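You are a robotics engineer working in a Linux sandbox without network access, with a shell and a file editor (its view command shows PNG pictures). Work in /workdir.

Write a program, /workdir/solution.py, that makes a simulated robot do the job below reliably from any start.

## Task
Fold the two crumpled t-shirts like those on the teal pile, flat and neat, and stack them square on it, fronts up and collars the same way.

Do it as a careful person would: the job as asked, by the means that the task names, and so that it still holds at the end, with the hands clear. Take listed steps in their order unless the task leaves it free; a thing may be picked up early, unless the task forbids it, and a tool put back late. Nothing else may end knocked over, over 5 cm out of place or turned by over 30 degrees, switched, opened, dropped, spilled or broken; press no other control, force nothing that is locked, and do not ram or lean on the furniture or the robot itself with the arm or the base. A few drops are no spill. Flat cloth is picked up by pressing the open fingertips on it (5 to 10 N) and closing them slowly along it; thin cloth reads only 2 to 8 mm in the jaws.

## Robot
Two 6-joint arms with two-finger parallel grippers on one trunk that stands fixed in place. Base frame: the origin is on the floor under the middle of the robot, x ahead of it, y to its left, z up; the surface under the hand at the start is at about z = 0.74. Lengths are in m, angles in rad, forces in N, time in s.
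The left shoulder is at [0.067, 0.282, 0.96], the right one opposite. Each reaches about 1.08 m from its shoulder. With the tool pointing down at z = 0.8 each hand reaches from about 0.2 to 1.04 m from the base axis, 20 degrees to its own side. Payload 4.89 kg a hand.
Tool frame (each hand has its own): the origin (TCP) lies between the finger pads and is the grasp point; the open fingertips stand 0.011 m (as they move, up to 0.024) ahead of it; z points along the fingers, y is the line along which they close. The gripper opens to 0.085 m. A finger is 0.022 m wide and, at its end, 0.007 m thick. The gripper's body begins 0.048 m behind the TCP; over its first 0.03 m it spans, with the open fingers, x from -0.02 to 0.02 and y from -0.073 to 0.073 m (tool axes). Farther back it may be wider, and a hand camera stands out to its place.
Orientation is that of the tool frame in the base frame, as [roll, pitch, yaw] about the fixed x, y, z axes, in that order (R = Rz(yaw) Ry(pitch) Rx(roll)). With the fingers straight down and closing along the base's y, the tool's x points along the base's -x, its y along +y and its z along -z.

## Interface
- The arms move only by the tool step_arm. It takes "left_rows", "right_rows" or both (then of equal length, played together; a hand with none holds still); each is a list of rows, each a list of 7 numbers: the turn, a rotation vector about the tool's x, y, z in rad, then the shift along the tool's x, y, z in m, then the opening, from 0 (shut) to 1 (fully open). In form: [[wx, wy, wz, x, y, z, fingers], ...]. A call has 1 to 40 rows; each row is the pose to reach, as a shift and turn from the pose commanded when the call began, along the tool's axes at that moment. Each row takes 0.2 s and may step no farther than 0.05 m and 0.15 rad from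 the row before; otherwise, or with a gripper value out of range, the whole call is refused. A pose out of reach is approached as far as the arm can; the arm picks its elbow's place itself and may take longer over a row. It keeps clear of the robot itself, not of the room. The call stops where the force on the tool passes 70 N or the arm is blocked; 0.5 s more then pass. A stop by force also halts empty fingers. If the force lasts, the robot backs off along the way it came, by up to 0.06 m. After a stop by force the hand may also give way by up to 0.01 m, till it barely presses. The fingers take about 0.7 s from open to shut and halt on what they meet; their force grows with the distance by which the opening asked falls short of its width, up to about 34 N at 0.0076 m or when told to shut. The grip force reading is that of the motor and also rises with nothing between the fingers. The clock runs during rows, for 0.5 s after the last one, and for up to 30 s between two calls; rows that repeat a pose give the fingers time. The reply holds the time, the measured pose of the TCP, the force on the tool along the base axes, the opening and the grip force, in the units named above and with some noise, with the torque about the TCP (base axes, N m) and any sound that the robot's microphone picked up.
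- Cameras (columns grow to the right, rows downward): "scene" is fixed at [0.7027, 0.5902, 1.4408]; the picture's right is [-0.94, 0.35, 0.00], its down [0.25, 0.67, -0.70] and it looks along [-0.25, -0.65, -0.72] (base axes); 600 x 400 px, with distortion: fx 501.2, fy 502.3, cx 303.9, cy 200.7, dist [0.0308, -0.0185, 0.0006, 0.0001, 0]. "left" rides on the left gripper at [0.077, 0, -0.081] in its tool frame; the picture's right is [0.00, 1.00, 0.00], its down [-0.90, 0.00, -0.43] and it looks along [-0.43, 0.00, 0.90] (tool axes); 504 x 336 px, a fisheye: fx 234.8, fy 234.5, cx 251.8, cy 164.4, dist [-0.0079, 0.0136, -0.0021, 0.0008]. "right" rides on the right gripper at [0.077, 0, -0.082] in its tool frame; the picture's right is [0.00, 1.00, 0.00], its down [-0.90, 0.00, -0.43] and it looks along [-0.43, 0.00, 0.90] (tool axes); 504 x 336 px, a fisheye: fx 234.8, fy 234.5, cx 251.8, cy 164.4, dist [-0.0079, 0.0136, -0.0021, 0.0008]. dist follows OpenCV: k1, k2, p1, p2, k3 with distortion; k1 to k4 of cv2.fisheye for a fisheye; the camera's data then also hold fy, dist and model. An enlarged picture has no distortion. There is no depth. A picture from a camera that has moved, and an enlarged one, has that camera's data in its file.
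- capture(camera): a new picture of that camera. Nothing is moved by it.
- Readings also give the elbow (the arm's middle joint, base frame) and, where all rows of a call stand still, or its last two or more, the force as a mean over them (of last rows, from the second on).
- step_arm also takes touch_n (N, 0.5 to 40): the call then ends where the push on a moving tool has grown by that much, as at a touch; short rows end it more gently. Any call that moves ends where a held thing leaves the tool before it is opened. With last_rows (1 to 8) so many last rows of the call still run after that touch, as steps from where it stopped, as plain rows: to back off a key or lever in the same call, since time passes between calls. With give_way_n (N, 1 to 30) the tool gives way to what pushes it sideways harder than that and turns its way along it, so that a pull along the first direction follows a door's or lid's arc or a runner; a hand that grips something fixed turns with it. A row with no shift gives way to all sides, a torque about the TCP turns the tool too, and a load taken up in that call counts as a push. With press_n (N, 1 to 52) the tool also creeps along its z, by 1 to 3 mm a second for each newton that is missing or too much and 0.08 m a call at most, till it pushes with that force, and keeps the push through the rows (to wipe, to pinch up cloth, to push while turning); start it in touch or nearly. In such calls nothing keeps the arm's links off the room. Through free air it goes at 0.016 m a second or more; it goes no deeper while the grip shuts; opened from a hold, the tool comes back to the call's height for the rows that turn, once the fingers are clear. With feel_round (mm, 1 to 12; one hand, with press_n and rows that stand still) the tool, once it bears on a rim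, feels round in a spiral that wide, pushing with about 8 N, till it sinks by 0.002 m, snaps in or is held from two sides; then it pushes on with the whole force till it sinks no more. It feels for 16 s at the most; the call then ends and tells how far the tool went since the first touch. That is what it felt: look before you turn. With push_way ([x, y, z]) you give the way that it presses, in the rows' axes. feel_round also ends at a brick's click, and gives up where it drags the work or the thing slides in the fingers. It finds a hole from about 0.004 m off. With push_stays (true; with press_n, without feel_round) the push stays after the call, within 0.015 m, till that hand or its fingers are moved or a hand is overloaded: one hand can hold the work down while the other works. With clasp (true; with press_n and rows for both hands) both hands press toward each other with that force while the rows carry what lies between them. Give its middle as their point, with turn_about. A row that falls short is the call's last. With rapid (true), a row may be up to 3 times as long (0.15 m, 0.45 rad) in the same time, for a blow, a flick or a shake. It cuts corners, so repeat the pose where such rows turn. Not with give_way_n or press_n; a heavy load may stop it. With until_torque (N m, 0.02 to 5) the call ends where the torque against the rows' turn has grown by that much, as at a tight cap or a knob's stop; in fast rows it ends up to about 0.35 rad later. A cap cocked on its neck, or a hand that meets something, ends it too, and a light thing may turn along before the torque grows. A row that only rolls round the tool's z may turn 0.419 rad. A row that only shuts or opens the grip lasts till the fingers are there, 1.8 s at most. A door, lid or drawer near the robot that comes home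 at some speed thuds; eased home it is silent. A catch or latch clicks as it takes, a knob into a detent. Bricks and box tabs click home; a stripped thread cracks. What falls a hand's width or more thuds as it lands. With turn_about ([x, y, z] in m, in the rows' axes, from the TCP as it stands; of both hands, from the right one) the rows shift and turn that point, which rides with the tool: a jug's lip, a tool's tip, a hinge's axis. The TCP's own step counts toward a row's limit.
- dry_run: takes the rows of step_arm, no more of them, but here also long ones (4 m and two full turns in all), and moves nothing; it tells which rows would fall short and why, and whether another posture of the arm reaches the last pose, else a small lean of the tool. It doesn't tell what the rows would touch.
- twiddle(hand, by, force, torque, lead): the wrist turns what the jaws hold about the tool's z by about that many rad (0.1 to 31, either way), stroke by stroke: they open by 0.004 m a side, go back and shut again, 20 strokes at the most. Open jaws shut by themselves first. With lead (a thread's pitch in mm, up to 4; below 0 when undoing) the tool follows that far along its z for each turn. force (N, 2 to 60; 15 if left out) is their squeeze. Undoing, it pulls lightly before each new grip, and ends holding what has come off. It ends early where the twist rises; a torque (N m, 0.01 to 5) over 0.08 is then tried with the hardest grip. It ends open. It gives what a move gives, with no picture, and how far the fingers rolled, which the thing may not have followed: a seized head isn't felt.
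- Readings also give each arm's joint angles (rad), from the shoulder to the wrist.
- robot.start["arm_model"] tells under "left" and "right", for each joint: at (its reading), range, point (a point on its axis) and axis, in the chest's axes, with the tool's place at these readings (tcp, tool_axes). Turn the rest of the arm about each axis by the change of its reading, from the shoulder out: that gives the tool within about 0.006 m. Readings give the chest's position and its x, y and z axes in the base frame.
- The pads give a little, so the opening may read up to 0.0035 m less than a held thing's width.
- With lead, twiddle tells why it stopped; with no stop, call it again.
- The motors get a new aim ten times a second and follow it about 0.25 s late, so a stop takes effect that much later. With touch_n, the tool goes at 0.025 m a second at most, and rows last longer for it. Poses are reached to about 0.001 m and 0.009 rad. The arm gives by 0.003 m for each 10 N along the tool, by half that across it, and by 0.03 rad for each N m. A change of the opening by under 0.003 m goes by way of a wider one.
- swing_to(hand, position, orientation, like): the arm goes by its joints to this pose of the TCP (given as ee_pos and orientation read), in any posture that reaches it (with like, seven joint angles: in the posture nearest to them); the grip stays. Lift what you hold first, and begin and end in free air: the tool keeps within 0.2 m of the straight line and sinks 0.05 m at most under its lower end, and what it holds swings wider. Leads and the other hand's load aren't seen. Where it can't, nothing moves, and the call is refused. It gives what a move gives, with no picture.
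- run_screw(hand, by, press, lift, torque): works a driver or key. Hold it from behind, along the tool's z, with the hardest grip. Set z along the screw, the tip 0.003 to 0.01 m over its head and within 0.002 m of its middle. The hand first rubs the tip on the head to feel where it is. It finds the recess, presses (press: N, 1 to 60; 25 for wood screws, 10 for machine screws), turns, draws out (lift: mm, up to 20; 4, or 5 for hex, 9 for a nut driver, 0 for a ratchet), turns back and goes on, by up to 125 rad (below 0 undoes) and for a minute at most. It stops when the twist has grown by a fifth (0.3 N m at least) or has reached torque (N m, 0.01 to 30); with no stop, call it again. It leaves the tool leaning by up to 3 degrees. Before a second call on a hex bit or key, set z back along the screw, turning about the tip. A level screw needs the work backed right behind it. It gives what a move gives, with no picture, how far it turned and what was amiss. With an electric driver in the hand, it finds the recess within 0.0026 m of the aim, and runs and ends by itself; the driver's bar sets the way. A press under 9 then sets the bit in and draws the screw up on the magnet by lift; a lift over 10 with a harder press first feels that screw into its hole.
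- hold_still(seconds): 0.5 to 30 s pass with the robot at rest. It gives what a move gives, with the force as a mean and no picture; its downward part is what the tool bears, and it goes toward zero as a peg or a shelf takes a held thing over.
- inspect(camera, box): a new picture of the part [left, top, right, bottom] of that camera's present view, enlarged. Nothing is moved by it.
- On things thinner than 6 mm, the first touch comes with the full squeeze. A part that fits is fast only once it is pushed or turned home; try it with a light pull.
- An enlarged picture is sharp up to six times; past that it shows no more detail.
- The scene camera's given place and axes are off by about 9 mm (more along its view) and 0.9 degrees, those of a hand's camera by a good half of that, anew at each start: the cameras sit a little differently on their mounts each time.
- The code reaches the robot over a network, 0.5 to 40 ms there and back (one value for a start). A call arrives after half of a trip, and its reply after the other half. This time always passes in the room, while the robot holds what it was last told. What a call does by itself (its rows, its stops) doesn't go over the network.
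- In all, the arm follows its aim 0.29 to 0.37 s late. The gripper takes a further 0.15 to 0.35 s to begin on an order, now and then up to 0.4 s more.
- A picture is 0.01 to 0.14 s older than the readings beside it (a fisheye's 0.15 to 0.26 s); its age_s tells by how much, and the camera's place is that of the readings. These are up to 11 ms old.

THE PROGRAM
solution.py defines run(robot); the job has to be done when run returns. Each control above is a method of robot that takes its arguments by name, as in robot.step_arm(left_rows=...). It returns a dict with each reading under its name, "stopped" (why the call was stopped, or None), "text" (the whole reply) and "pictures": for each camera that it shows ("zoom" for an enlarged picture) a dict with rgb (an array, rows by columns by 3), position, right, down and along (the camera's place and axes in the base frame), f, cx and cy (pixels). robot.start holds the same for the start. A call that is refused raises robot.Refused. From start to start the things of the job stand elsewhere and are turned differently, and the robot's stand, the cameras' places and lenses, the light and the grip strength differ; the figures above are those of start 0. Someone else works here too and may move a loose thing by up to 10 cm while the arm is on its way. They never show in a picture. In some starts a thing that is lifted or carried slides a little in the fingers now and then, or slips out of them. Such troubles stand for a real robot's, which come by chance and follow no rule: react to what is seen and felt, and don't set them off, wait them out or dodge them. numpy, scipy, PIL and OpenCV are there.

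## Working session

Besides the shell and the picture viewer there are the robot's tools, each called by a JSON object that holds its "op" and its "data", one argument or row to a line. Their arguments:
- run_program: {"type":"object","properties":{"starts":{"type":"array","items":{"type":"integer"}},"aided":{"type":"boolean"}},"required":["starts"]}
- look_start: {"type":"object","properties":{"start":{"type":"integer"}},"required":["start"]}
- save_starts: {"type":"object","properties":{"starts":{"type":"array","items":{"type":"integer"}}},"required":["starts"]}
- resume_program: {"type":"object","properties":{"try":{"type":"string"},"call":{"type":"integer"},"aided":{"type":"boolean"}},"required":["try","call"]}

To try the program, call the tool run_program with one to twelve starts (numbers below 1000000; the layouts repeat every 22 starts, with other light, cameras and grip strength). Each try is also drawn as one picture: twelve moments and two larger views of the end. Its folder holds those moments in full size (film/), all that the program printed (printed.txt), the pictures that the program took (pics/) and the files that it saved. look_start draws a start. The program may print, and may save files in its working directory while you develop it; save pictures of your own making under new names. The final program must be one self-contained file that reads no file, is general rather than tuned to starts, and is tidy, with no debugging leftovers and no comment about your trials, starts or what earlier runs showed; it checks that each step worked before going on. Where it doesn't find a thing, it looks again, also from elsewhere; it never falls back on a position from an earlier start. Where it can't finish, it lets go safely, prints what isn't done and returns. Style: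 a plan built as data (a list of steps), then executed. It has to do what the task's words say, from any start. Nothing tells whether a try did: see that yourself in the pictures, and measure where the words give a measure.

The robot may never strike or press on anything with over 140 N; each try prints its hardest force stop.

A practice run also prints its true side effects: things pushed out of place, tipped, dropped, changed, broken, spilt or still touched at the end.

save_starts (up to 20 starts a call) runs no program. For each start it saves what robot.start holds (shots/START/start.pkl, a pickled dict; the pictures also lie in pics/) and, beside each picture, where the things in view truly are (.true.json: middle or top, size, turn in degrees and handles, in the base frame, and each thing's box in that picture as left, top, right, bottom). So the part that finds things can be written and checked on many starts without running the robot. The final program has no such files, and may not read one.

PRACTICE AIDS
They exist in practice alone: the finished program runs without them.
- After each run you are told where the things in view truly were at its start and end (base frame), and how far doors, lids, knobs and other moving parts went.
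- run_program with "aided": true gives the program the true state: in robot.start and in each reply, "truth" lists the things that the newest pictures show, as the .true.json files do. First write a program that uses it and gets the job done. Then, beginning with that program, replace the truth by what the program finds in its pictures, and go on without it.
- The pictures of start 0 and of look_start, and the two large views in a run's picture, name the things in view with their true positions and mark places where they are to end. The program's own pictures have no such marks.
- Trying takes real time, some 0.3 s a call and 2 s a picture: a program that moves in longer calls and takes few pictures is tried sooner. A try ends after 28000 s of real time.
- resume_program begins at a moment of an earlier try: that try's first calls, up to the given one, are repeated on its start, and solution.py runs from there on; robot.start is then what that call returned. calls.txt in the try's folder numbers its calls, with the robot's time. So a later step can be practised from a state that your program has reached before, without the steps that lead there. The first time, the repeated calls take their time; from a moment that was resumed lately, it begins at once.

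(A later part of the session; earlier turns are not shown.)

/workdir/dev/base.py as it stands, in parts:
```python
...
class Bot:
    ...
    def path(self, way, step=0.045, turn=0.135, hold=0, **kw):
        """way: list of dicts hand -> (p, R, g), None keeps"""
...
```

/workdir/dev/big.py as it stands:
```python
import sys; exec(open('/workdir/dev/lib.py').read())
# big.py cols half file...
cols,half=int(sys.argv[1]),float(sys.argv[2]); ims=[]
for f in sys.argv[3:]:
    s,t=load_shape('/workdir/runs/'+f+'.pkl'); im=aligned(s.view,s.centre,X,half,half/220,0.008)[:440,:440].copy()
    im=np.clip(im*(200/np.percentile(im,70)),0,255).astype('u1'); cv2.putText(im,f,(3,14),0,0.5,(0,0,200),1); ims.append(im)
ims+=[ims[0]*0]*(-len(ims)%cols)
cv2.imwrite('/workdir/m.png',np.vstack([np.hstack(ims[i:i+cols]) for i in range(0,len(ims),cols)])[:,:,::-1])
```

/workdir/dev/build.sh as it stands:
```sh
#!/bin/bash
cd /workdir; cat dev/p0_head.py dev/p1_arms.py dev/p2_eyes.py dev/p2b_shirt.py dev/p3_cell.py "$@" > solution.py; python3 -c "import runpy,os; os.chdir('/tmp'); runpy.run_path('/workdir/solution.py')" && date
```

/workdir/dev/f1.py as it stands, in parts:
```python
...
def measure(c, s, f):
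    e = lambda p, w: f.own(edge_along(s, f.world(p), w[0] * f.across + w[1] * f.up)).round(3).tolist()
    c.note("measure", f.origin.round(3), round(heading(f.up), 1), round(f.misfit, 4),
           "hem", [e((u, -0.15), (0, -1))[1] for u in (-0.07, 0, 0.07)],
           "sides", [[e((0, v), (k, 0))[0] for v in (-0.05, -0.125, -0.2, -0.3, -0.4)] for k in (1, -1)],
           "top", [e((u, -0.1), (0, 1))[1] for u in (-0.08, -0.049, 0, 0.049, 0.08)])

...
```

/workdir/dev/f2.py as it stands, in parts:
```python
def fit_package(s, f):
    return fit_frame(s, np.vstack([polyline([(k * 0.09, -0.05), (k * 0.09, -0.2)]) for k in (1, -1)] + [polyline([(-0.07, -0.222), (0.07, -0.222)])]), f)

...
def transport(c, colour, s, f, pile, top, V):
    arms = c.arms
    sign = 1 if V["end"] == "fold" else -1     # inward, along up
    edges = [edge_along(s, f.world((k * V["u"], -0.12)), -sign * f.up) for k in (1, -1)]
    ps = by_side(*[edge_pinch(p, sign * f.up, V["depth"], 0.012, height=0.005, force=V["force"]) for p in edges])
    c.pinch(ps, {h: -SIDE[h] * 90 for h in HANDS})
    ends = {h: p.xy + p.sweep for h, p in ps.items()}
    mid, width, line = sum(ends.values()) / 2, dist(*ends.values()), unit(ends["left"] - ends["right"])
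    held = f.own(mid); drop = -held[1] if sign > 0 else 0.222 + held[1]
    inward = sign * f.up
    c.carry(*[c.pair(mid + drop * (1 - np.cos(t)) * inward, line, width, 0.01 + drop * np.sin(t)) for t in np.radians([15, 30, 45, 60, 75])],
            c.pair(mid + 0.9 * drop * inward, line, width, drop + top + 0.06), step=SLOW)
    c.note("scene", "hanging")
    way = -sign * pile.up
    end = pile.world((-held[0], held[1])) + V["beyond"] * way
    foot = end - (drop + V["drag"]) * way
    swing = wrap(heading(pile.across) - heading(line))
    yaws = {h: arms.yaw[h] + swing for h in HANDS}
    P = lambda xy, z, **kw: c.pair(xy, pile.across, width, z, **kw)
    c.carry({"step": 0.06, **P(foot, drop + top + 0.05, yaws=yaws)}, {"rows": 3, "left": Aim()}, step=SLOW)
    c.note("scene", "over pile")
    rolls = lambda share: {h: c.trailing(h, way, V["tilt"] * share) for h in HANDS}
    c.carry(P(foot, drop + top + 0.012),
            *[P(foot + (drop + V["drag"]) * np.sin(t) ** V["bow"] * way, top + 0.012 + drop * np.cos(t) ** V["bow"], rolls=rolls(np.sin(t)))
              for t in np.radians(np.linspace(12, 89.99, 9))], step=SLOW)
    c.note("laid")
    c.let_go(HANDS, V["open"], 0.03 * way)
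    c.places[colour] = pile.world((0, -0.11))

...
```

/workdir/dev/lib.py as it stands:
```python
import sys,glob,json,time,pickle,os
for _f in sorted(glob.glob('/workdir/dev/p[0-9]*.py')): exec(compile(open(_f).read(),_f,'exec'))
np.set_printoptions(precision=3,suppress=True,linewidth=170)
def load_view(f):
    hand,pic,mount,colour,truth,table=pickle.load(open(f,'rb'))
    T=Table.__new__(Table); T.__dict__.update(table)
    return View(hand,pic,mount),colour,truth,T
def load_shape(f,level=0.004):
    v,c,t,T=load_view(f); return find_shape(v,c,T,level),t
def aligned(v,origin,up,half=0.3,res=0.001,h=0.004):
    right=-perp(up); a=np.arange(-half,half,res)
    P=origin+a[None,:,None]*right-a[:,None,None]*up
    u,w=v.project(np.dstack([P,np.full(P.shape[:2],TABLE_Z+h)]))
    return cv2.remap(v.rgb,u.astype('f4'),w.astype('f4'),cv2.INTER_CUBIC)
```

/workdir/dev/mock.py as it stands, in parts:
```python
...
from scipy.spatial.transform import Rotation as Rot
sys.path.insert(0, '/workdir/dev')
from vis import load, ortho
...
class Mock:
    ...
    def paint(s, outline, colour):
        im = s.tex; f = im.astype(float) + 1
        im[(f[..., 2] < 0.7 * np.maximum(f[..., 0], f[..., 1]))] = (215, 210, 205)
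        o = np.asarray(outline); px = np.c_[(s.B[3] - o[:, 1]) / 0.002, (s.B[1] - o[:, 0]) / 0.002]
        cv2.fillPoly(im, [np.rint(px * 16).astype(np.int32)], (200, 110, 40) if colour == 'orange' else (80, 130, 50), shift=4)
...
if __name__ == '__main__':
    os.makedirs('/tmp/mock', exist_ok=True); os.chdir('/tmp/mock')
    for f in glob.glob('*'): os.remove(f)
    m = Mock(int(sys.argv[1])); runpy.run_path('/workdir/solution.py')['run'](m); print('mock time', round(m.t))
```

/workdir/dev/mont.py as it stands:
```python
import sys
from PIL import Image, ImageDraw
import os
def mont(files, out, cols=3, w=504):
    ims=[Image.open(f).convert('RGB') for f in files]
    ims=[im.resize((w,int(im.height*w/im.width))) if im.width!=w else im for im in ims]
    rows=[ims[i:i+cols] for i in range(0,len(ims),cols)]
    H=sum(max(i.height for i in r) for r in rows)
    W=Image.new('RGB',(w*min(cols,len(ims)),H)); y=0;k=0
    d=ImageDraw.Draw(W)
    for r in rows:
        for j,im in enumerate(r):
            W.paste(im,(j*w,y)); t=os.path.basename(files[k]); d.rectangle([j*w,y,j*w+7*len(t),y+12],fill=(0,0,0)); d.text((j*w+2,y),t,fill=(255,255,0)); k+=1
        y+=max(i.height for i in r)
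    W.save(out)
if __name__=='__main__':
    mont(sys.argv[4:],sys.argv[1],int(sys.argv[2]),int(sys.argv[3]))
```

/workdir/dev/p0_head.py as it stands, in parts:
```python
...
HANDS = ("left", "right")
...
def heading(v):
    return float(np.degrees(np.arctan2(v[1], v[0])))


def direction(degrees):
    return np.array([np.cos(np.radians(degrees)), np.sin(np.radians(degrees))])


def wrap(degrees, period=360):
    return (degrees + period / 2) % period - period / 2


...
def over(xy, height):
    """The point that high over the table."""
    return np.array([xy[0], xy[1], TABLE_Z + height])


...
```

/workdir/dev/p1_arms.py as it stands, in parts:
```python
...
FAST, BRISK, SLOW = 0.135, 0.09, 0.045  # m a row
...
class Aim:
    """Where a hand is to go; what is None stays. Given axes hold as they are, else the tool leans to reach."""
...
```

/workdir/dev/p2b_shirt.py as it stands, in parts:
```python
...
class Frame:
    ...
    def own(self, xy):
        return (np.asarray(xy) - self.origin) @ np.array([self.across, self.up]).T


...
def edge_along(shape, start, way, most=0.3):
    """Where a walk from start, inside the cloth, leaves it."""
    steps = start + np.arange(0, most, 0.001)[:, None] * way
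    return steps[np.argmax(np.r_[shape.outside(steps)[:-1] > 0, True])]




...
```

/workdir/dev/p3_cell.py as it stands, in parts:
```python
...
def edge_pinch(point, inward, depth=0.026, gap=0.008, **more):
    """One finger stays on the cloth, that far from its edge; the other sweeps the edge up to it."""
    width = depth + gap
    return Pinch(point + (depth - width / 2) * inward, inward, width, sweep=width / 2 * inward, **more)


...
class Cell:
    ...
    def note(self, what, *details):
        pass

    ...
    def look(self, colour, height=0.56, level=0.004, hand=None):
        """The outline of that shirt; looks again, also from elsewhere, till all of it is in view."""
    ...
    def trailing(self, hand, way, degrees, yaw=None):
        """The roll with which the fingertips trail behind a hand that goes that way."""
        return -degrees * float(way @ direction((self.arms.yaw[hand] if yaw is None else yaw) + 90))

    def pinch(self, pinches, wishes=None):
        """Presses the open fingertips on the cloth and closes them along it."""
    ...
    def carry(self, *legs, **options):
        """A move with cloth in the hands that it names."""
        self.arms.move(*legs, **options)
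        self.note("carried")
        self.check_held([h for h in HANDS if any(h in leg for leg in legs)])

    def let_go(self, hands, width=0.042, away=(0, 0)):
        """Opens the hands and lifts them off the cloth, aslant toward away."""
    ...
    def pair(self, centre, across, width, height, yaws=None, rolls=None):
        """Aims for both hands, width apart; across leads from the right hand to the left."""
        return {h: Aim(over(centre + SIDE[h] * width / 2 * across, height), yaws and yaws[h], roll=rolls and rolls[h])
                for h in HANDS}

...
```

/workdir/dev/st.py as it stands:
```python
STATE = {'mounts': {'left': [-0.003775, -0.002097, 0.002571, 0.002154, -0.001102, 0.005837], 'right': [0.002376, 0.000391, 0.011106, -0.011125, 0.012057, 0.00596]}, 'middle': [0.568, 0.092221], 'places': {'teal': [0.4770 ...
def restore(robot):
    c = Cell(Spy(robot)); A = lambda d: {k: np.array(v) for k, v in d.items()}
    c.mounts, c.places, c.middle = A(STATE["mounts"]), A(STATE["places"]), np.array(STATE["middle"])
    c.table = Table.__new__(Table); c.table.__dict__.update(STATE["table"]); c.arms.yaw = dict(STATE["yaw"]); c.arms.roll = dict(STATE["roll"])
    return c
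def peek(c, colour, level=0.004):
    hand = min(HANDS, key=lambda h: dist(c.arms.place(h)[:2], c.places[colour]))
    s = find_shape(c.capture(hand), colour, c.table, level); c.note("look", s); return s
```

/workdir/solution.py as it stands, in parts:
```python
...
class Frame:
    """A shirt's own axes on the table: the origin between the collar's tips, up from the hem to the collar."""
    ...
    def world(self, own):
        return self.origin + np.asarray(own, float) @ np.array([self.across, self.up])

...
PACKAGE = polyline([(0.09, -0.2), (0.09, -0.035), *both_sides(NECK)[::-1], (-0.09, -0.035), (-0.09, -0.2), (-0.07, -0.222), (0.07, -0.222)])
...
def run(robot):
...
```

```bash
cd /workdir; cat > /tmp/h2.py <<'EOF'
import sys,os,glob; sys.path.insert(0,'/workdir/dev')
from mock import Mock
os.makedirs('/tmp/mock',exist_ok=True); os.chdir('/tmp/mock'); [os.remove(f) for f in glob.glob('*')]
exec(open('/workdir/solution.py').read())
m=Mock(0); m.queue=[]
m.paint(Frame((0.812,0.072),X).world(PACKAGE),'orange')
o=spin
def spin(c,centre,to,*a):
    o(c,centre,to,*a); m.paint(Frame(to-0.115*X,-X).world(PACKAGE),'orange')
def report(*a): pass
run(m)
EOF
python3 /tmp/h2.py; cut -c1-300 /tmp/mock/log.txt
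```

```text
[c1 0s/1] look o01 orange [0.698 0.072] area 0.0351 len 0.242 False  None None
[c1 0s/1] measure [0.817 0.073] 0.6 0.0019 hem [-0.221, -0.223, -0.219] sides [[0.089, 0.088, 0.087, 0.0, 0.0], [-0.088, -0.087, -0.088, 0.0, 0.0]] top [-0.036, -0.01, -0.018, -0.009, -0.035]  |l [0.54, 0.311, 0.262] F[-0.1, 0.0, 0.0] o0.0853 |r [0.587, -0.108, 0.244] F[0.2, 0.0, -0.9] o0.085
[c2 2s/1] over  |l [0.702, 0.072, 0.006] F[-0.1, 0.0, 0.0] o0.07 |r [0.45, -0.328, 0.36] F[0.2, 0.0, -0.9] o0.085
[c3 8s/1] spun  |l [0.568, 0.092, 0.006] F[-0.1, 0.0, 0.0] o0.07 |r [0.45, -0.328, 0.36] F[0.2, 0.0, -0.9] o0.085
[c6 11s/1] look o02 orange [0.566 0.089] area 0.0355 len 0.243 True  None None
[c6 11s/1] measure [0.447 0.089] 179.6 0.0016 hem [-0.221, -0.223, -0.221] sides [[0.089, 0.088, 0.088, -0.0, -0.0], [-0.088, -0.089, -0.087, -0.0, -0.0]] top [-0.032, -0.008, -0.016, -0.008, -0.034]  |l [0.62, 0.092, 0.301] F[-0.1, 0.0, 0.0] o0.085 |r [0.45, -0.328, 0.36] F[0.2, 0.0, -0.9] o0.085
[c8 13s/1] look o03 teal [ 0.49  -0.341] area 0.0236 len 0.240 True  None None
[c8 13s/1] pile [ 0.588 -0.339] 0.5380089322478067 0.010062346915973146  |l [0.45, 0.512, 0.36] F[-0.1, 0.0, 0.0] o0.085 |r [0.53, -0.338, 0.301] F[0.2, 0.0, -0.9] o0.085
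[c9 15s/1] over {'left': (array([0.66, 0.15]), -90), 'right': (array([0.66 , 0.026]), 90)}  |l [0.66, 0.15, 0.009] F[-0.1, 0.0, 0.0] o0.041999999999999996 |r [0.66, 0.026, 0.009] F[0.2, 0.0, -0.9] o0.041999999999999996
[c10 17s/1] pinched  |l [0.639, 0.15, 0.01] F[-0.1, 0.0, 0.0] o0.004 |r [0.639, 0.026, 0.01] F[0.2, 0.0, -0.9] o0.004
[c11 20s/1] carried  |l [0.466, 0.151, 0.295] F[-0.1, 0.0, 0.0] o0.004 |r [0.466, 0.027, 0.295] F[0.2, 0.0, -0.9] o0.004
[c11 20s/1] scene hanging  |l [0.466, 0.151, 0.295] F[-0.1, 0.0, 0.0] o0.004 |r [0.466, 0.027, 0.295] F[0.2, 0.0, -0.9] o0.004
[c13 23s/1] carried  |l [0.603, -0.277, 0.285] F[-0.1, 0.0, 0.0] o0.004 |r [0.604, -0.401, 0.285] F[0.2, 0.0, -0.9] o0.004
[c13 23s/1] scene over pile  |l [0.603, -0.277, 0.285] F[-0.1, 0.0, 0.0] o0.004 |r [0.604, -0.401, 0.285] F[0.2, 0.0, -0.9] o0.004
[c15 26s/1] carried  |l [0.395, -0.278, 0.054] F[-0.1, 0.0, 0.0] o0.004 |r [0.396, -0.402, 0.054] F[0.2, 0.0, -0.9] o0.004
[c15 26s/1] laid  |l [0.395, -0.278, 0.054] F[-0.1, 0.0, 0.0] o0.004 |r [0.396, -0.402, 0.054] F[0.2, 0.0, -0.9] o0.004
```

```bash
cd /workdir; cat >> dev/f2.py <<'EOF'

def transport1(c, colour, s, f, pile, top, V):
    arms = c.arms; h = "right"
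    sign = 1 if V["end"] == "fold" else -1     # inward, along up
    inward, way = sign * f.up, -sign * pile.up
    p = edge_pinch(edge_along(s, f.world((0, -0.12)), -inward), inward, V["depth"], 0.012, height=0.005, force=V["force"])
    swing = wrap(heading(way) - heading(inward))
    if abs(swing) > 150: swing = swing % 360
    c.pinch({h: p}, {h: 20 - swing / 2})
    mid = p.xy + p.sweep
    held = f.own(mid); drop = -held[1] if sign > 0 else 0.222 + held[1]
    A = lambda xy, z, *a, **kw: {h: Aim(over(xy, z), *a, **kw)}
    c.carry(*[A(mid + drop * (1 - np.cos(t)) * inward, 0.01 + drop * np.sin(t)) for t in np.radians([15, 30, 45, 60, 75])],
            A(mid + 0.9 * drop * inward, drop + top + 0.06), step=SLOW)
    c.note("scene", "hanging")
    end = pile.world((-held[0], held[1])) + V["beyond"] * way
    foot = end - (drop + V["drag"]) * way
    c.carry({"step": 0.06, "rows": int(abs(swing) / 14) + 1, **A(foot, drop + top + 0.05, arms.yaw[h] + swing)}, {"rows": 4, h: Aim()}, step=0.05)
    c.note("scene", "over pile")
    c.carry(A(foot, drop + top + 0.012),
            *[A(foot + (drop + V["drag"]) * np.sin(t) ** V["bow"] * way, top + 0.012 + drop * np.cos(t) ** V["bow"], roll=c.trailing(h, way, V["tilt"] * np.sin(t)))
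              for t in np.radians(np.linspace(12, 89.99, 9))], step=SLOW)
    c.note("laid"); c.note("scene", "laid")
    c.let_go([h], V["open"], 0.03 * way)
    c.places[colour] = pile.world((0, -0.11))
EOF
cat > dev/e8.py <<'EOF'
CLOSE = ("laid",)
def run(robot):
    c = restore(robot); colour = "orange"
    V = dict(end="fold", u=0.062, depth=0.03, force=8, beyond=0.0, drag=0.015, tilt=30, bow=1.2, open=0.036)
    s = peek(c, colour, 0.014); f = fit_package(s, Frame((0.812, 0.072), direction(-1.7))); measure(c, s, f)
    pile = Frame((0.592, -0.336), direction(1.0))
    transport1(c, colour, s, f, pile, 0.042, V)
    report(c, colour, pile, 0.056)
EOF
dev/build.sh dev/dbg.py dev/st.py dev/f1.py dev/f2.py dev/e8.py;python3 /tmp/h2.py; cut -c1-300 /tmp/mock/log.txt
```

```text
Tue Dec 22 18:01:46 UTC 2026
[c1 0s/0] look o01 orange [0.698 0.072] area 0.0351 len 0.242 False  None None
[c1 0s/0] measure [0.817 0.073] 0.6 0.0019 hem [-0.221, -0.223, -0.219] sides [[0.089, 0.088, 0.087, 0.0, 0.0], [-0.088, -0.087, -0.088, 0.0, 0.0]] top [-0.036, -0.01, -0.018, -0.009, -0.035]  |l [0.54, 0.311, 0.262] F[-0.1, 0.0, 0.0] o0.0853 |r [0.587, -0.108, 0.244] F[0.2, 0.0, -0.9] o0.085
[c2 2s/0] over {'right': (array([0.603, 0.071]), -89)}  |l [0.45, 0.512, 0.36] F[-0.1, 0.0, 0.0] o0.085 |r [0.603, 0.071, 0.009] F[0.2, 0.0, -0.9] o0.041999999999999996
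[c3 5s/0] pinched  |l [0.45, 0.512, 0.36] F[-0.1, 0.0, 0.0] o0.085 |r [0.624, 0.071, 0.01] F[0.2, 0.0, -0.9] o0.004
[c4 8s/0] carried  |l [0.45, 0.512, 0.36] F[-0.1, 0.0, 0.0] o0.085 |r [0.798, 0.073, 0.295] F[0.2, 0.0, -0.9] o0.004
[c4 8s/0] scene hanging  |l [0.45, 0.512, 0.36] F[-0.1, 0.0, 0.0] o0.085 |r [0.798, 0.073, 0.295] F[0.2, 0.0, -0.9] o0.004
[c6 12s/0] carried  |l [0.45, 0.512, 0.36] F[-0.1, 0.0, 0.0] o0.085 |r [0.607, -0.336, 0.285] F[0.2, 0.0, -0.9] o0.004
[c6 12s/0] scene over pile  |l [0.45, 0.512, 0.36] F[-0.1, 0.0, 0.0] o0.085 |r [0.607, -0.336, 0.285] F[0.2, 0.0, -0.9] o0.004
[c8 14s/1] carried  |l [0.45, 0.512, 0.36] F[-0.1, 0.0, 0.0] o0.085 |r [0.399, -0.339, 0.054] F[0.2, 0.0, -0.9] o0.004
[c8 14s/1] laid  |l [0.45, 0.512, 0.36] F[-0.1, 0.0, 0.0] o0.085 |r [0.399, -0.339, 0.054] F[0.2, 0.0, -0.9] o0.004
[c9 14s/1] scene laid  |l [0.45, 0.512, 0.36] F[-0.1, 0.0, 0.0] o0.085 |r [0.399, -0.339, 0.054] F[0.2, 0.0, -0.9] o0.004
```

{"op": "resume_program", "data": {
  "try": "009_start0",
  "call": 74,
  "aided": true
}}

```text
start 0: the program ran to its end; ended at 159 s after 14 calls; force stops 0; side effects: none; picture: runs/010_start0/film.png
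truly, at the start (base frame, m): orange t-shirt middle [0.715, 0.226, 0.774], its own corners (two of the hem, then the upper outer ends) [[0.632, 0.208, 0.742], [0.702, 0.229, 0.741], [0.765, 0.129, 0.741], [0.65, 0.287, 0.741]], the middle of its top edge [0.794, 0.212, 0.745], 19% lying open; green t-shirt middle [0.68, -0.065, 0.779], its own corners (two of the hem, then the upper outer ends) [[0.685, -0.111, 0.741], [0.655, -0.068, 0.742], [0.67, 0.021, 0.749], [0.743, -0.103, 0.741]], the middle of its top edge [0.659, -0.042, 0.813], 17% lying open; folded class t-shirt middle [0.48, -0.34, 0.771], turned -89.0 degrees; folded class t-shirt middle [0.49, -0.336, 0.75], turned -91.0 degrees
truly, at the end (base frame, m): orange t-shirt middle [0.474, -0.323, 0.798], its own corners (two of the hem, then the upper outer ends) [[0.539, -0.274, 0.787], [0.572, -0.377, 0.793], [0.514, -0.268, 0.811], [0.488, -0.358, 0.786]], the middle of its top edge [0.581, -0.328, 0.783], 27% lying open; green t-shirt middle [0.848, -0.444, 0.773], its own corners (two of the hem, then the upper outer ends) [[0.864, -0.417, 0.741], [0.848, -0.392, 0.742], [0.831, -0.435, 0.762], [0.923, -0.481, 0.75]], the middle of its top edge [0.777, -0.41, 0.766], 17% lying open; folded class t-shirt middle [0.48, -0.34, 0.771], turned -89.0 degrees; folded class t-shirt middle [0.49, -0.336, 0.75], turned -91.0 degrees
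```

```bash
cd /workdir; cut -c1-250 runs/010_start0/log.txt; python3 dev/big.py 1 0.16 010_start0/v02; cp m.png /tmp/a.png; R=runs/010_start0; ls $R; python3 dev/mont.py m.png 3 480 $R/k0*.png /tmp/a.png
```

```text
[c1 139s/547] look o01 orange [0.698 0.074] area 0.0372 len 0.269 True open 0.26 top 0.778 [[0.802, 0.036, 0.749], [0.795, 0.1, 0.751], [0.705, 0.021, 0.748], [0.706, 0.108, 0.761]] [0.804, 0.075, 0.742]
[c1 139s/547] measure [0.816 0.071] -1.2 0.001 hem [-0.221, -0.224, -0.222] sides [[0.091, 0.09, 0.092, 0.0, 0.0], [-0.092, -0.091, -0.089, 0.0, 0.0]] top [-0.013, -0.014, -0.019, -0.006, -0.02]  |l [0.45, 0.504, 0.361] F[-0.1, 0.2, 0.0] o0.0243 |r [
[c2 142s/562] over {'right': (array([0.602, 0.076]), -91)}  |l [0.448, 0.519, 0.359] F[0.5, 0.0, 0.7] o0.0243 |r [0.603, 0.076, 0.009] F[-0.2, 0.4, 0.9] o0.0425
[c3 144s/644] pinched  |l [0.448, 0.519, 0.359] F[-0.3, 0.0, 0.2] o0.0243 |r [0.622, 0.077, 0.005] F[-2.3, -0.3, 8.7] o0.006
[c4 148s/711] carried  |l [0.448, 0.519, 0.359] F[0.6, -0.2, -0.3] o0.0243 |r [0.8, 0.07, 0.29] F[0.3, -0.2, 0.0] o0.0045
[c4 148s/711] scene hanging  |l [0.448, 0.519, 0.359] F[0.6, -0.2, -0.3] o0.0243 |r [0.8, 0.07, 0.29] F[0.3, -0.2, 0.0] o0.0045
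[c6 152s/794] carried  |l [0.448, 0.519, 0.359] F[-0.5, -0.4, 0.4] o0.0243 |r [0.604, -0.334, 0.287] F[-0.2, 0.5, 0.3] o0.0041
[c6 152s/794] scene over pile  |l [0.448, 0.519, 0.359] F[-0.5, -0.4, 0.4] o0.0243 |r [0.604, -0.334, 0.287] F[-0.2, 0.5, 0.3] o0.0041
[c8 154s/847] carried  |l [0.448, 0.52, 0.359] F[-0.5, -1.1, 0.4] o0.0243 |r [0.42, -0.34, 0.117] F[0.4, 0.5, -0.1] o0.0041
[c8 154s/847] laid  |l [0.448, 0.52, 0.359] F[-0.5, -1.1, 0.4] o0.0243 |r [0.42, -0.34, 0.117] F[0.4, 0.5, -0.1] o0.0041
[c9 154s/850] scene laid  |l [0.448, 0.52, 0.359] F[-0.5, -1.1, 0.4] o0.0243 |r [0.42, -0.34, 0.117] F[0.4, 0.5, -0.1] o0.0041
[c13 158s/916] look o02 orange [ 0.48  -0.323] area 0.0390 len 0.276 True open 0.27 top 0.825 [[0.539, -0.274, 0.787], [0.572, -0.377, 0.793], [0.514, -0.268, 0.811], [0.488, -0.358, 0.786]] [0.581, -0.328, 0.783]
[c13 158s/916] draw o03 orange [ 0.48  -0.323] area 0.0390 len 0.276 True open 0.27 top 0.825 [[0.539, -0.274, 0.787], [0.572, -0.377, 0.793], [0.514, -0.268, 0.811], [0.488, -0.358, 0.786]] [0.581, -0.328, 0.783]
[c13 158s/916] measure [ 0.592 -0.336] 1.0 0.0 hem [-0.202, -0.22, -0.234] sides [[0.107, 0.106, 0.095, -0.0, -0.0], [-0.069, -0.079, -0.076, -0.0, -0.0]] top [-0.1, -0.001, 0.017, -0.007, -0.009]  |l [0.449, 0.513, 0.36] F[0.3, 0.4, -0.2] o0.0243 |r
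[c13 158s/916] scene  |l [0.449, 0.513, 0.36] F[0.3, 0.4, -0.2] o0.0243 |r [0.535, -0.335, 0.244] F[0.3, -0.3, -0.1] o0.0854
c01.pkl
c02.pkl
calls.txt
film
film.png
k01.png
k02.png
k03.png
k04.png
k05.png
log.txt
o01.png
o02.png
o03.png
pics
printed.txt
solution.py
v01.pkl
v02.pkl
```

View /workdir/m.png

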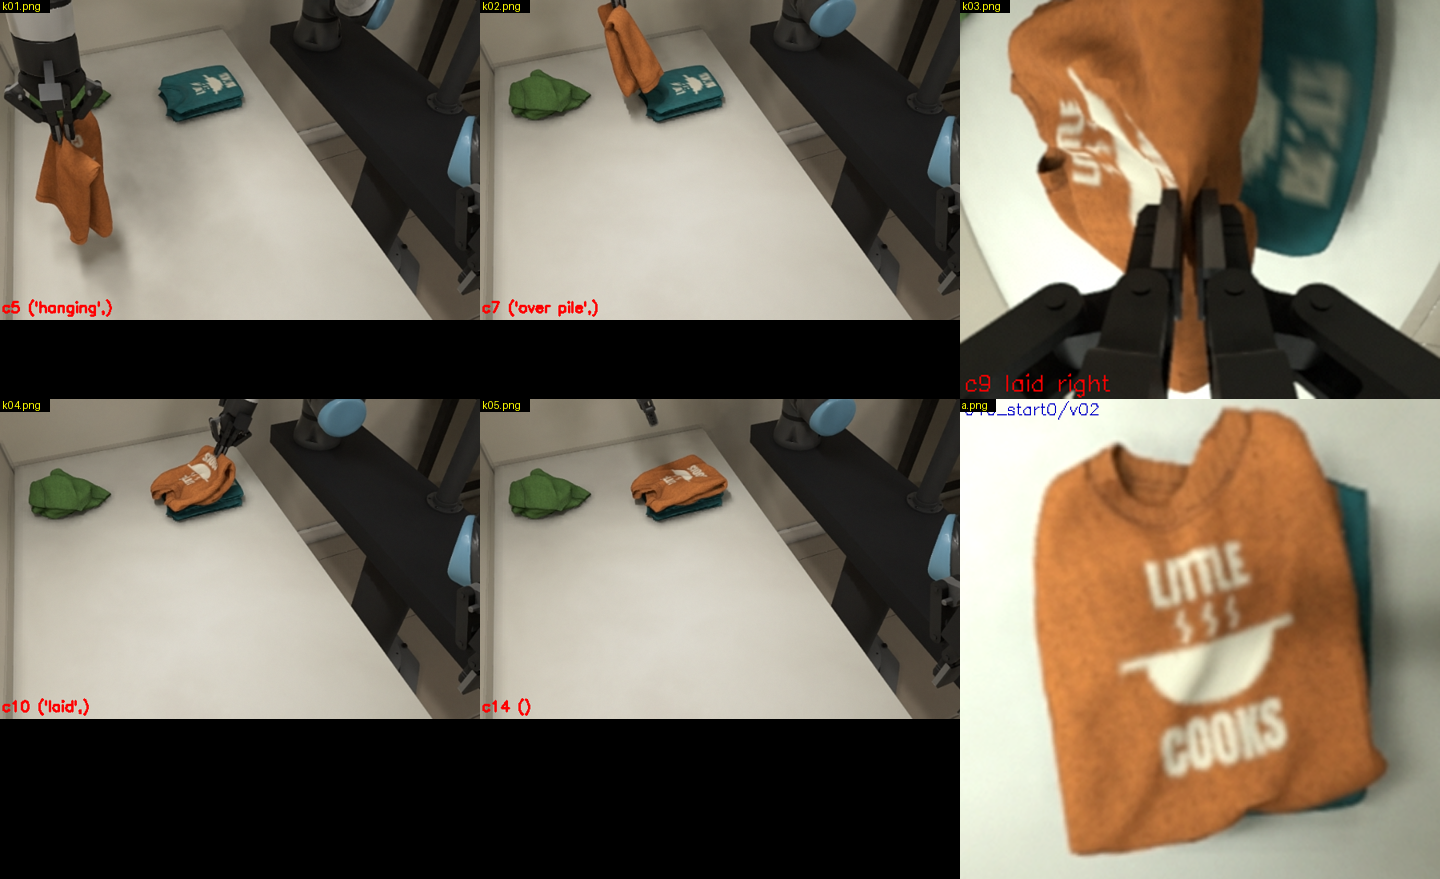

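```bash
cd /workdir; sed -n 78,90p runs/010_start0/calls.txt | cut -c1-200; cat > dev/e8.py <<'EOF'
CLOSE = ("laid", "pinched")
def run(robot):
    c = restore(robot); colour = "orange"
    V = dict(end="collar", u=0.064, depth=0.036, force=8, beyond=0.0, drag=0.015, tilt=30, bow=1.2, open=0.036)
    s = peek(c, colour, 0.014); f = fit_package(s, Frame((0.812, 0.072), direction(-1.7))); measure(c, s, f)
    centre = f.world((0, -0.115)); to = c.middle + (0.06, 0)
    spin(c, centre, to, 180)
    c.places[colour] = to
    s = c.look(colour, 0.42, 0.014, "left"); f = fit_package(s, Frame(to - 0.115 * f.up, -f.up)); measure(c, s, f)
    pile = Frame((0.592, -0.336), direction(1.0))
    transport(c, colour, s, f, pile, 0.042, V)
    report(c, colour, pile, 0.056)
EOF
dev/build.sh dev/dbg.py dev/st.py dev/f1.py dev/f2.py dev/e8.py;python3 /tmp/h2.py; cut -c1-300 /tmp/mock/log.txt | tail -9
```

```text
78 147.8 s step_arm
79 147.8 s capture
80 152.1 s step_arm
81 152.1 s capture
82 154.5 s step_arm
83 154.6 s capture
84 154.6 s capture
85 156.4 s step_arm
86 158.5 s step_arm
87 158.5 s capture
88 158.7 s capture
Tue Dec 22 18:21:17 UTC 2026
[c6 11s/1] measure [0.507 0.089] 179.6 0.0016 hem [-0.221, -0.223, -0.221] sides [[0.089, 0.088, 0.088, 0.0, 0.0], [-0.088, -0.089, -0.087, 0.0, 0.0]] top [-0.032, -0.008, -0.016, -0.008, -0.034]  |l [0.68, 0.092, 0.301] F[-0.1, 0.0, 0.0] o0.085 |r [0.45, -0.328, 0.36] F[0.2, 0.0, -0.9] o0.085
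[c7 13s/1] over {'left': (array([0.54 , 0.153]), -90), 'right': (array([0.539, 0.025]), 90)}  |l [0.54, 0.153, 0.009] F[-0.1, 0.0, 0.0] o0.048 |r [0.539, 0.025, 0.009] F[0.2, 0.0, -0.9] o0.048
[c8 16s/1] pinched  |l [0.564, 0.153, 0.01] F[-0.1, 0.0, 0.0] o0.004 |r [0.563, 0.025, 0.01] F[0.2, 0.0, -0.9] o0.004
[c11 18s/1] carried  |l [0.713, 0.152, 0.267] F[-0.1, 0.0, 0.0] o0.004 |r [0.712, 0.024, 0.267] F[0.2, 0.0, -0.9] o0.004
[c11 18s/1] scene hanging  |l [0.713, 0.152, 0.267] F[-0.1, 0.0, 0.0] o0.004 |r [0.712, 0.024, 0.267] F[0.2, 0.0, -0.9] o0.004
[c13 21s/1] carried  |l [0.354, -0.276, 0.257] F[-0.1, 0.0, 0.0] o0.004 |r [0.356, -0.404, 0.257] F[0.2, 0.0, -0.9] o0.004
[c13 21s/1] scene over pile  |l [0.354, -0.276, 0.257] F[-0.1, 0.0, 0.0] o0.004 |r [0.356, -0.404, 0.257] F[0.2, 0.0, -0.9] o0.004
[c15 23s/1] carried  |l [0.534, -0.273, 0.054] F[-0.1, 0.0, 0.0] o0.004 |r [0.536, -0.401, 0.054] F[0.2, 0.0, -0.9] o0.004
[c15 23s/1] laid  |l [0.534, -0.273, 0.054] F[-0.1, 0.0, 0.0] o0.004 |r [0.536, -0.401, 0.054] F[0.2, 0.0, -0.9] o0.004
```

{"op": "resume_program", "data": {
  "try": "009_start0",
  "call": 74,
  "aided": true
}}

```text
start 0: the program ran to its end; ended at 174 s after 23 calls; force stops 0; side effects: none; picture: runs/011_start0/film.png
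truly, at the start (base frame, m): orange t-shirt middle [0.715, 0.226, 0.774], its own corners (two of the hem, then the upper outer ends) [[0.632, 0.208, 0.742], [0.702, 0.229, 0.741], [0.765, 0.129, 0.741], [0.65, 0.287, 0.741]], the middle of its top edge [0.794, 0.212, 0.745], 19% lying open; green t-shirt middle [0.68, -0.065, 0.779], its own corners (two of the hem, then the upper outer ends) [[0.685, -0.111, 0.741], [0.655, -0.068, 0.742], [0.67, 0.021, 0.749], [0.743, -0.103, 0.741]], the middle of its top edge [0.659, -0.042, 0.813], 17% lying open; folded class t-shirt middle [0.48, -0.34, 0.771], turned -89.0 degrees; folded class t-shirt middle [0.49, -0.336, 0.75], turned -91.0 degrees
truly, at the end (base frame, m): orange t-shirt middle [0.444, -0.367, 0.801], its own corners (two of the hem, then the upper outer ends) [[0.561, -0.292, 0.801], [0.559, -0.368, 0.793], [0.396, -0.392, 0.819], [0.454, -0.375, 0.807]], the middle of its top edge [0.469, -0.457, 0.801], 29% lying open; green t-shirt middle [0.848, -0.444, 0.773], its own corners (two of the hem, then the upper outer ends) [[0.864, -0.417, 0.741], [0.848, -0.392, 0.742], [0.831, -0.435, 0.762], [0.923, -0.481, 0.75]], the middle of its top edge [0.777, -0.41, 0.766], 17% lying open; folded class t-shirt middle [0.48, -0.34, 0.771], turned -89.0 degrees; folded class t-shirt middle [0.49, -0.336, 0.75], turned -91.0 degrees
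```

```bash
cd /workdir; cut -c1-250 runs/011_start0/log.txt; python3 dev/big.py 2 0.16 011_start0/v02 011_start0/v03; cp m.png /tmp/a.png; R=runs/011_start0; python3 dev/mont.py m.png 3 440 $R/k0[1-4].png $R/k07.png /tmp/a.png
```

```text
[c1 139s/14] look o01 orange [0.698 0.074] area 0.0372 len 0.269 True open 0.26 top 0.778 [[0.802, 0.036, 0.749], [0.795, 0.1, 0.751], [0.705, 0.021, 0.748], [0.706, 0.108, 0.761]] [0.804, 0.075, 0.742]
[c1 139s/14] measure [0.816 0.071] -1.2 0.001 hem [-0.22, -0.224, -0.222] sides [[0.091, 0.09, 0.092, 0.0, 0.0], [-0.092, -0.091, -0.089, 0.0, 0.0]] top [-0.012, -0.014, -0.019, -0.006, -0.02]  |l [0.45, 0.504, 0.361] F[-0.1, 0.2, 0.0] o0.0243 |r [0.
[c2 142s/37] over  |l [0.702, 0.085, 0.004] F[0.5, -0.3, 2.7] o0.0708 |r [0.452, -0.328, 0.362] F[0.4, 0.6, -0.3] o0.085
[c3 148s/228] spun  |l [0.628, 0.093, 0.002] F[0.7, -1.1, 4.0] o0.0708 |r [0.452, -0.329, 0.362] F[-0.1, -0.1, 0.2] o0.085
[c6 151s/269] look o02 orange [0.637 0.107] area 0.0368 len 0.264 True open 0.26 top 0.776 [[0.54, 0.158, 0.748], [0.54, 0.095, 0.752], [0.638, 0.157, 0.747], [0.625, 0.072, 0.76]] [0.531, 0.122, 0.742]
[c6 151s/269] measure [0.523 0.131] 168.4 0.0015 hem [-0.221, -0.223, -0.221] sides [[0.09, 0.088, 0.09, -0.0, -0.0], [-0.09, -0.089, -0.088, -0.0, -0.0]] top [-0.014, -0.014, -0.015, -0.004, -0.018]  |l [0.675, 0.089, 0.299] F[-1.1, -0.8, -0.5] o0.0
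[c7 154s/290] over {'left': (array([0.562, 0.188]), -102), 'right': (array([0.529, 0.064]), 78)}  |l [0.561, 0.189, 0.009] F[-0.7, 0.4, 0.7] o0.0485 |r [0.527, 0.066, 0.011] F[-0.4, 0.1, 0.3] o0.0488
[c8 158s/433] pinched  |l [0.585, 0.183, 0.008] F[-1.3, 1.4, 7.3] o0.0044 |r [0.554, 0.06, 0.007] F[-2.7, -1.1, 11.9] o0.0044
[c11 161s/532] carried  |l [0.74, 0.152, 0.272] F[-0.1, 0.6, -0.1] o0.0044 |r [0.708, 0.029, 0.27] F[-0.1, 0.2, -0.5] o0.0044
[c11 161s/532] scene hanging  |l [0.74, 0.152, 0.272] F[-0.1, 0.6, -0.1] o0.0044 |r [0.708, 0.029, 0.27] F[-0.1, 0.2, -0.5] o0.0044
[c13 164s/602] carried  |l [0.355, -0.274, 0.263] F[0.3, 0.4, -0.7] o0.0044 |r [0.355, -0.404, 0.267] F[-0.8, 0.2, -0.7] o0.0044
[c13 164s/602] scene over pile  |l [0.355, -0.274, 0.263] F[0.3, 0.4, -0.7] o0.0044 |r [0.355, -0.404, 0.267] F[-0.8, 0.2, -0.7] o0.0044
[c15 167s/682] carried  |l [0.538, -0.273, 0.056] F[0.3, -0.3, -0.1] o0.0044 |r [0.547, -0.402, 0.053] F[0.7, 0.0, 2.1] o0.0044
[c15 167s/682] laid  |l [0.538, -0.273, 0.056] F[0.3, -0.3, -0.1] o0.0044 |r [0.547, -0.402, 0.053] F[0.7, 0.0, 2.1] o0.0044
[c22 174s/745] look o03 orange [ 0.46 -0.35] area 0.0423 len 0.268 True open 0.29 top 0.837 [[0.561, -0.292, 0.801], [0.559, -0.368, 0.793], [0.396, -0.392, 0.819], [0.454, -0.375, 0.807]] [0.469, -0.457, 0.801]
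[c22 174s/745] draw o04 orange [ 0.46 -0.35] area 0.0423 len 0.268 True open 0.29 top 0.837 [[0.561, -0.292, 0.801], [0.559, -0.368, 0.793], [0.396, -0.392, 0.819], [0.454, -0.375, 0.807]] [0.469, -0.457, 0.801]
[c22 174s/745] measure [ 0.592 -0.336] 1.0 0.0 hem [-0.237, -0.265, -0.195] sides [[0.091, 0.092, 0.068, -0.0, -0.0], [-0.099, -0.12, -0.117, -0.0, -0.0]] top [-0.028, -0.027, -0.021, -0.018, -0.019]  |l [0.45, 0.512, 0.358] F[-0.1, 0.0, 0.5] o0.0365
[c22 174s/745] scene  |l [0.45, 0.512, 0.358] F[-0.1, 0.0, 0.5] o0.0365 |r [0.512, -0.351, 0.27] F[-0.1, -0.4, 0.5] o0.0853
```

View /workdir/m.png

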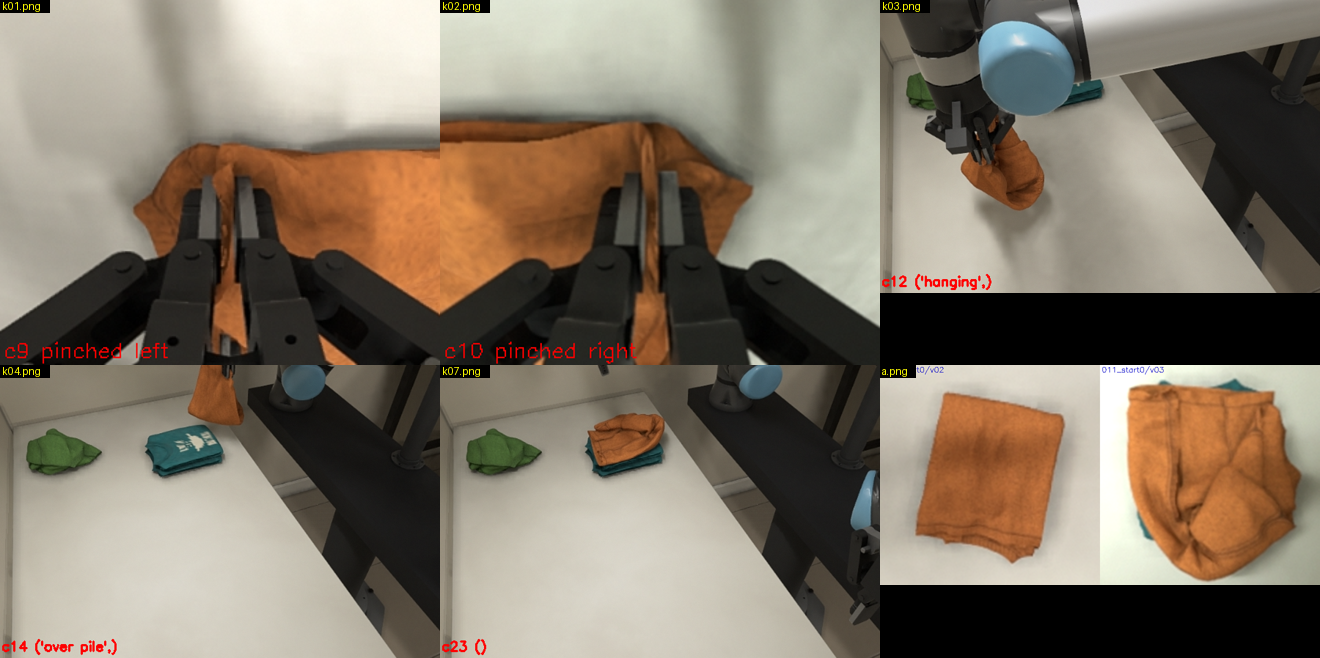

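```bash
cd /workdir; python3 - <<'EOF'
s=open('dev/f2.py').read()
s=s.replace('''    swing = wrap(heading(pile.across) - heading(line))
''','''    swing = wrap(heading(pile.across) - heading(line), 180); across = direction(heading(line) + swing)
''').replace('c.pair(xy, pile.across, width, z, **kw)','c.pair(xy, across, width, z, **kw)').replace('''c.trailing(h, way, V["tilt"] * share) for h in HANDS}''','''c.trailing(h, way, V["tilt"][h] * share) for h in HANDS}''').replace('''    c.note("laid")
    c.let_go(HANDS, V["open"]''','''    c.note("laid"); c.note("scene", "laid")
    c.let_go(HANDS, V["open"]''')
open('dev/f2.py','w').write(s)
EOF
cat > dev/e8.py <<'EOF'
CLOSE = ("laid", "pinched")
def run(robot):
    c = restore(robot); colour = "orange"
    V = dict(end="fold", u=0.066, depth=0.028, force=7, beyond=0.0, drag=0.02, tilt=dict(left=25, right=0), bow=1.2, open=0.036)
    s = peek(c, colour, 0.014); f = fit_package(s, Frame((0.812, 0.072), direction(-1.7))); measure(c, s, f)
    pile = Frame((0.368, -0.34), direction(181.0))
    transport(c, colour, s, f, pile, 0.042, V)
    report(c, colour, pile, 0.056)
EOF
dev/build.sh dev/dbg.py dev/st.py dev/f1.py dev/f2.py dev/e8.py;python3 /tmp/h2.py; cut -c1-300 /tmp/mock/log.txt | tail -9
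```

```text
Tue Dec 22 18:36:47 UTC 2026
[c2 2s/1] over {'left': (array([0.603, 0.137]), -89), 'right': (array([0.603, 0.005]), 91)}  |l [0.603, 0.137, 0.009] F[-0.1, 0.0, 0.0] o0.04 |r [0.603, 0.005, 0.009] F[0.2, 0.0, -0.9] o0.04
[c3 5s/1] pinched  |l [0.623, 0.137, 0.01] F[-0.1, 0.0, 0.0] o0.004 |r [0.623, 0.005, 0.01] F[0.2, 0.0, -0.9] o0.004
[c6 8s/1] carried  |l [0.798, 0.139, 0.297] F[-0.1, 0.0, 0.0] o0.004 |r [0.798, 0.007, 0.296] F[0.2, 0.0, -0.9] o0.004
[c6 8s/1] scene hanging  |l [0.798, 0.139, 0.297] F[-0.1, 0.0, 0.0] o0.004 |r [0.798, 0.007, 0.296] F[0.2, 0.0, -0.9] o0.004
[c8 11s/1] carried  |l [0.347, -0.274, 0.287] F[-0.1, 0.0, 0.0] o0.004 |r [0.349, -0.406, 0.287] F[0.2, 0.0, -0.9] o0.004
[c8 11s/1] scene over pile  |l [0.347, -0.274, 0.287] F[-0.1, 0.0, 0.0] o0.004 |r [0.349, -0.406, 0.287] F[0.2, 0.0, -0.9] o0.004
[c10 14s/1] carried  |l [0.561, -0.271, 0.054] F[-0.1, 0.0, 0.0] o0.004 |r [0.564, -0.403, 0.054] F[0.2, 0.0, -0.9] o0.004
[c10 14s/1] laid  |l [0.561, -0.271, 0.054] F[-0.1, 0.0, 0.0] o0.004 |r [0.564, -0.403, 0.054] F[0.2, 0.0, -0.9] o0.004
[c12 14s/1] scene laid  |l [0.561, -0.271, 0.054] F[-0.1, 0.0, 0.0] o0.004 |r [0.564, -0.403, 0.054] F[0.2, 0.0, -0.9] o0.004
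```

{"op": "resume_program", "data": {
  "try": "009_start0",
  "call": 74,
  "aided": true
}}

```text
start 0: the program ran to its end; ended at 161 s after 19 calls; force stops 0; side effects: none; picture: runs/012_start0/film.png
truly, at the start (base frame, m): orange t-shirt middle [0.715, 0.226, 0.774], its own corners (two of the hem, then the upper outer ends) [[0.632, 0.208, 0.742], [0.702, 0.229, 0.741], [0.765, 0.129, 0.741], [0.65, 0.287, 0.741]], the middle of its top edge [0.794, 0.212, 0.745], 19% lying open; green t-shirt middle [0.68, -0.065, 0.779], its own corners (two of the hem, then the upper outer ends) [[0.685, -0.111, 0.741], [0.655, -0.068, 0.742], [0.67, 0.021, 0.749], [0.743, -0.103, 0.741]], the middle of its top edge [0.659, -0.042, 0.813], 17% lying open; folded class t-shirt middle [0.48, -0.34, 0.771], turned -89.0 degrees; folded class t-shirt middle [0.49, -0.336, 0.75], turned -91.0 degrees
truly, at the end (base frame, m): orange t-shirt middle [0.504, -0.344, 0.797], its own corners (two of the hem, then the upper outer ends) [[0.438, -0.399, 0.783], [0.456, -0.293, 0.785], [0.462, -0.4, 0.809], [0.477, -0.308, 0.788]], the middle of its top edge [0.367, -0.344, 0.779], 28% lying open; green t-shirt middle [0.848, -0.444, 0.773], its own corners (two of the hem, then the upper outer ends) [[0.864, -0.417, 0.741], [0.848, -0.392, 0.742], [0.831, -0.435, 0.762], [0.923, -0.481, 0.75]], the middle of its top edge [0.777, -0.41, 0.766], 17% lying open; folded class t-shirt middle [0.48, -0.34, 0.771], turned -89.0 degrees; folded class t-shirt middle [0.49, -0.336, 0.75], turned -91.0 degrees
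```

```bash
cd /workdir; R=runs/012_start0; cut -c1-250 $R/log.txt; python3 dev/big.py 1 0.16 012_start0/v02; cp m.png /tmp/a.png;  python3 dev/mont.py m.png 3 440 $R/k0[13478].png /tmp/a.png
```

```text
[c1 139s/11] look o01 orange [0.698 0.074] area 0.0372 len 0.269 True open 0.26 top 0.778 [[0.802, 0.036, 0.749], [0.795, 0.1, 0.751], [0.705, 0.021, 0.748], [0.706, 0.108, 0.761]] [0.804, 0.075, 0.742]
[c1 139s/11] measure [0.816 0.071] -1.2 0.001 hem [-0.22, -0.224, -0.222] sides [[0.091, 0.09, 0.092, 0.0, 0.0], [-0.092, -0.091, -0.089, 0.0, 0.0]] top [-0.012, -0.014, -0.019, -0.006, -0.02]  |l [0.45, 0.504, 0.361] F[-0.1, 0.2, 0.0] o0.0243 |r [0.
[c2 142s/37] over {'left': (array([0.605, 0.142]), -91), 'right': (array([0.602, 0.01 ]), 89)}  |l [0.606, 0.152, 0.007] F[0.9, 0.2, 3.8] o0.04 |r [0.603, 0.011, 0.009] F[0.6, 0.6, 0.8] o0.0399
[c3 144s/96] pinched  |l [0.625, 0.141, 0.008] F[-2.2, 0.9, 6.7] o0.0068 |r [0.622, 0.009, 0.008] F[-1.9, 0.9, 6.8] o0.0067
[c6 148s/162] carried  |l [0.801, 0.136, 0.289] F[-0.9, 0.4, -0.1] o0.0068 |r [0.796, 0.006, 0.291] F[0.9, -0.5, -0.6] o0.0051
[c6 148s/162] scene hanging  |l [0.801, 0.136, 0.289] F[-0.9, 0.4, -0.1] o0.0068 |r [0.796, 0.006, 0.291] F[0.9, -0.5, -0.6] o0.0051
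[c8 151s/216] carried  |l [0.345, -0.269, 0.285] F[0.4, -0.7, -0.3] o0.0068 |r [0.35, -0.408, 0.281] F[0.0, -0.1, -0.4] o0.0056
[c8 151s/216] scene over pile  |l [0.345, -0.269, 0.285] F[0.4, -0.7, -0.3] o0.0068 |r [0.35, -0.408, 0.281] F[0.0, -0.1, -0.4] o0.0056
[c10 154s/281] carried  |l [0.561, -0.271, 0.058] F[0.2, 1.9, 3.5] o0.0064 |r [0.562, -0.398, 0.059] F[-0.8, -0.2, 1.5] o0.0056
[c10 154s/281] laid  |l [0.561, -0.271, 0.058] F[0.2, 1.9, 3.5] o0.0064 |r [0.562, -0.398, 0.059] F[-0.8, -0.2, 1.5] o0.0056
[c12 154s/286] scene laid  |l [0.561, -0.271, 0.058] F[0.2, 1.9, 3.5] o0.0064 |r [0.562, -0.398, 0.059] F[-0.8, -0.2, 1.5] o0.0056
[c18 160s/338] look o02 orange [ 0.486 -0.342] area 0.0401 len 0.275 True open 0.28 top 0.827 [[0.438, -0.399, 0.783], [0.456, -0.293, 0.785], [0.462, -0.4, 0.809], [0.477, -0.308, 0.788]] [0.367, -0.344, 0.779]
[c18 160s/338] draw o03 orange [ 0.486 -0.342] area 0.0401 len 0.275 True open 0.28 top 0.827 [[0.438, -0.399, 0.783], [0.456, -0.293, 0.785], [0.462, -0.4, 0.809], [0.477, -0.308, 0.788]] [0.367, -0.344, 0.779]
[c18 160s/338] measure [ 0.368 -0.34 ] -179.0 0.0 hem [-0.221, -0.236, -0.232] sides [[0.094, 0.097, 0.089, -0.0, -0.0], [-0.082, -0.089, -0.082, -0.0, -0.0]] top [-0.038, 0.007, -0.005, -0.002, -0.015]  |l [0.452, 0.512, 0.359] F[-0.9, 0.5, -0.3] o0
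[c18 160s/338] scene  |l [0.452, 0.512, 0.359] F[-0.9, 0.5, -0.3] o0.0364 |r [0.538, -0.343, 0.271] F[0.4, -0.1, -0.2] o0.0848
```

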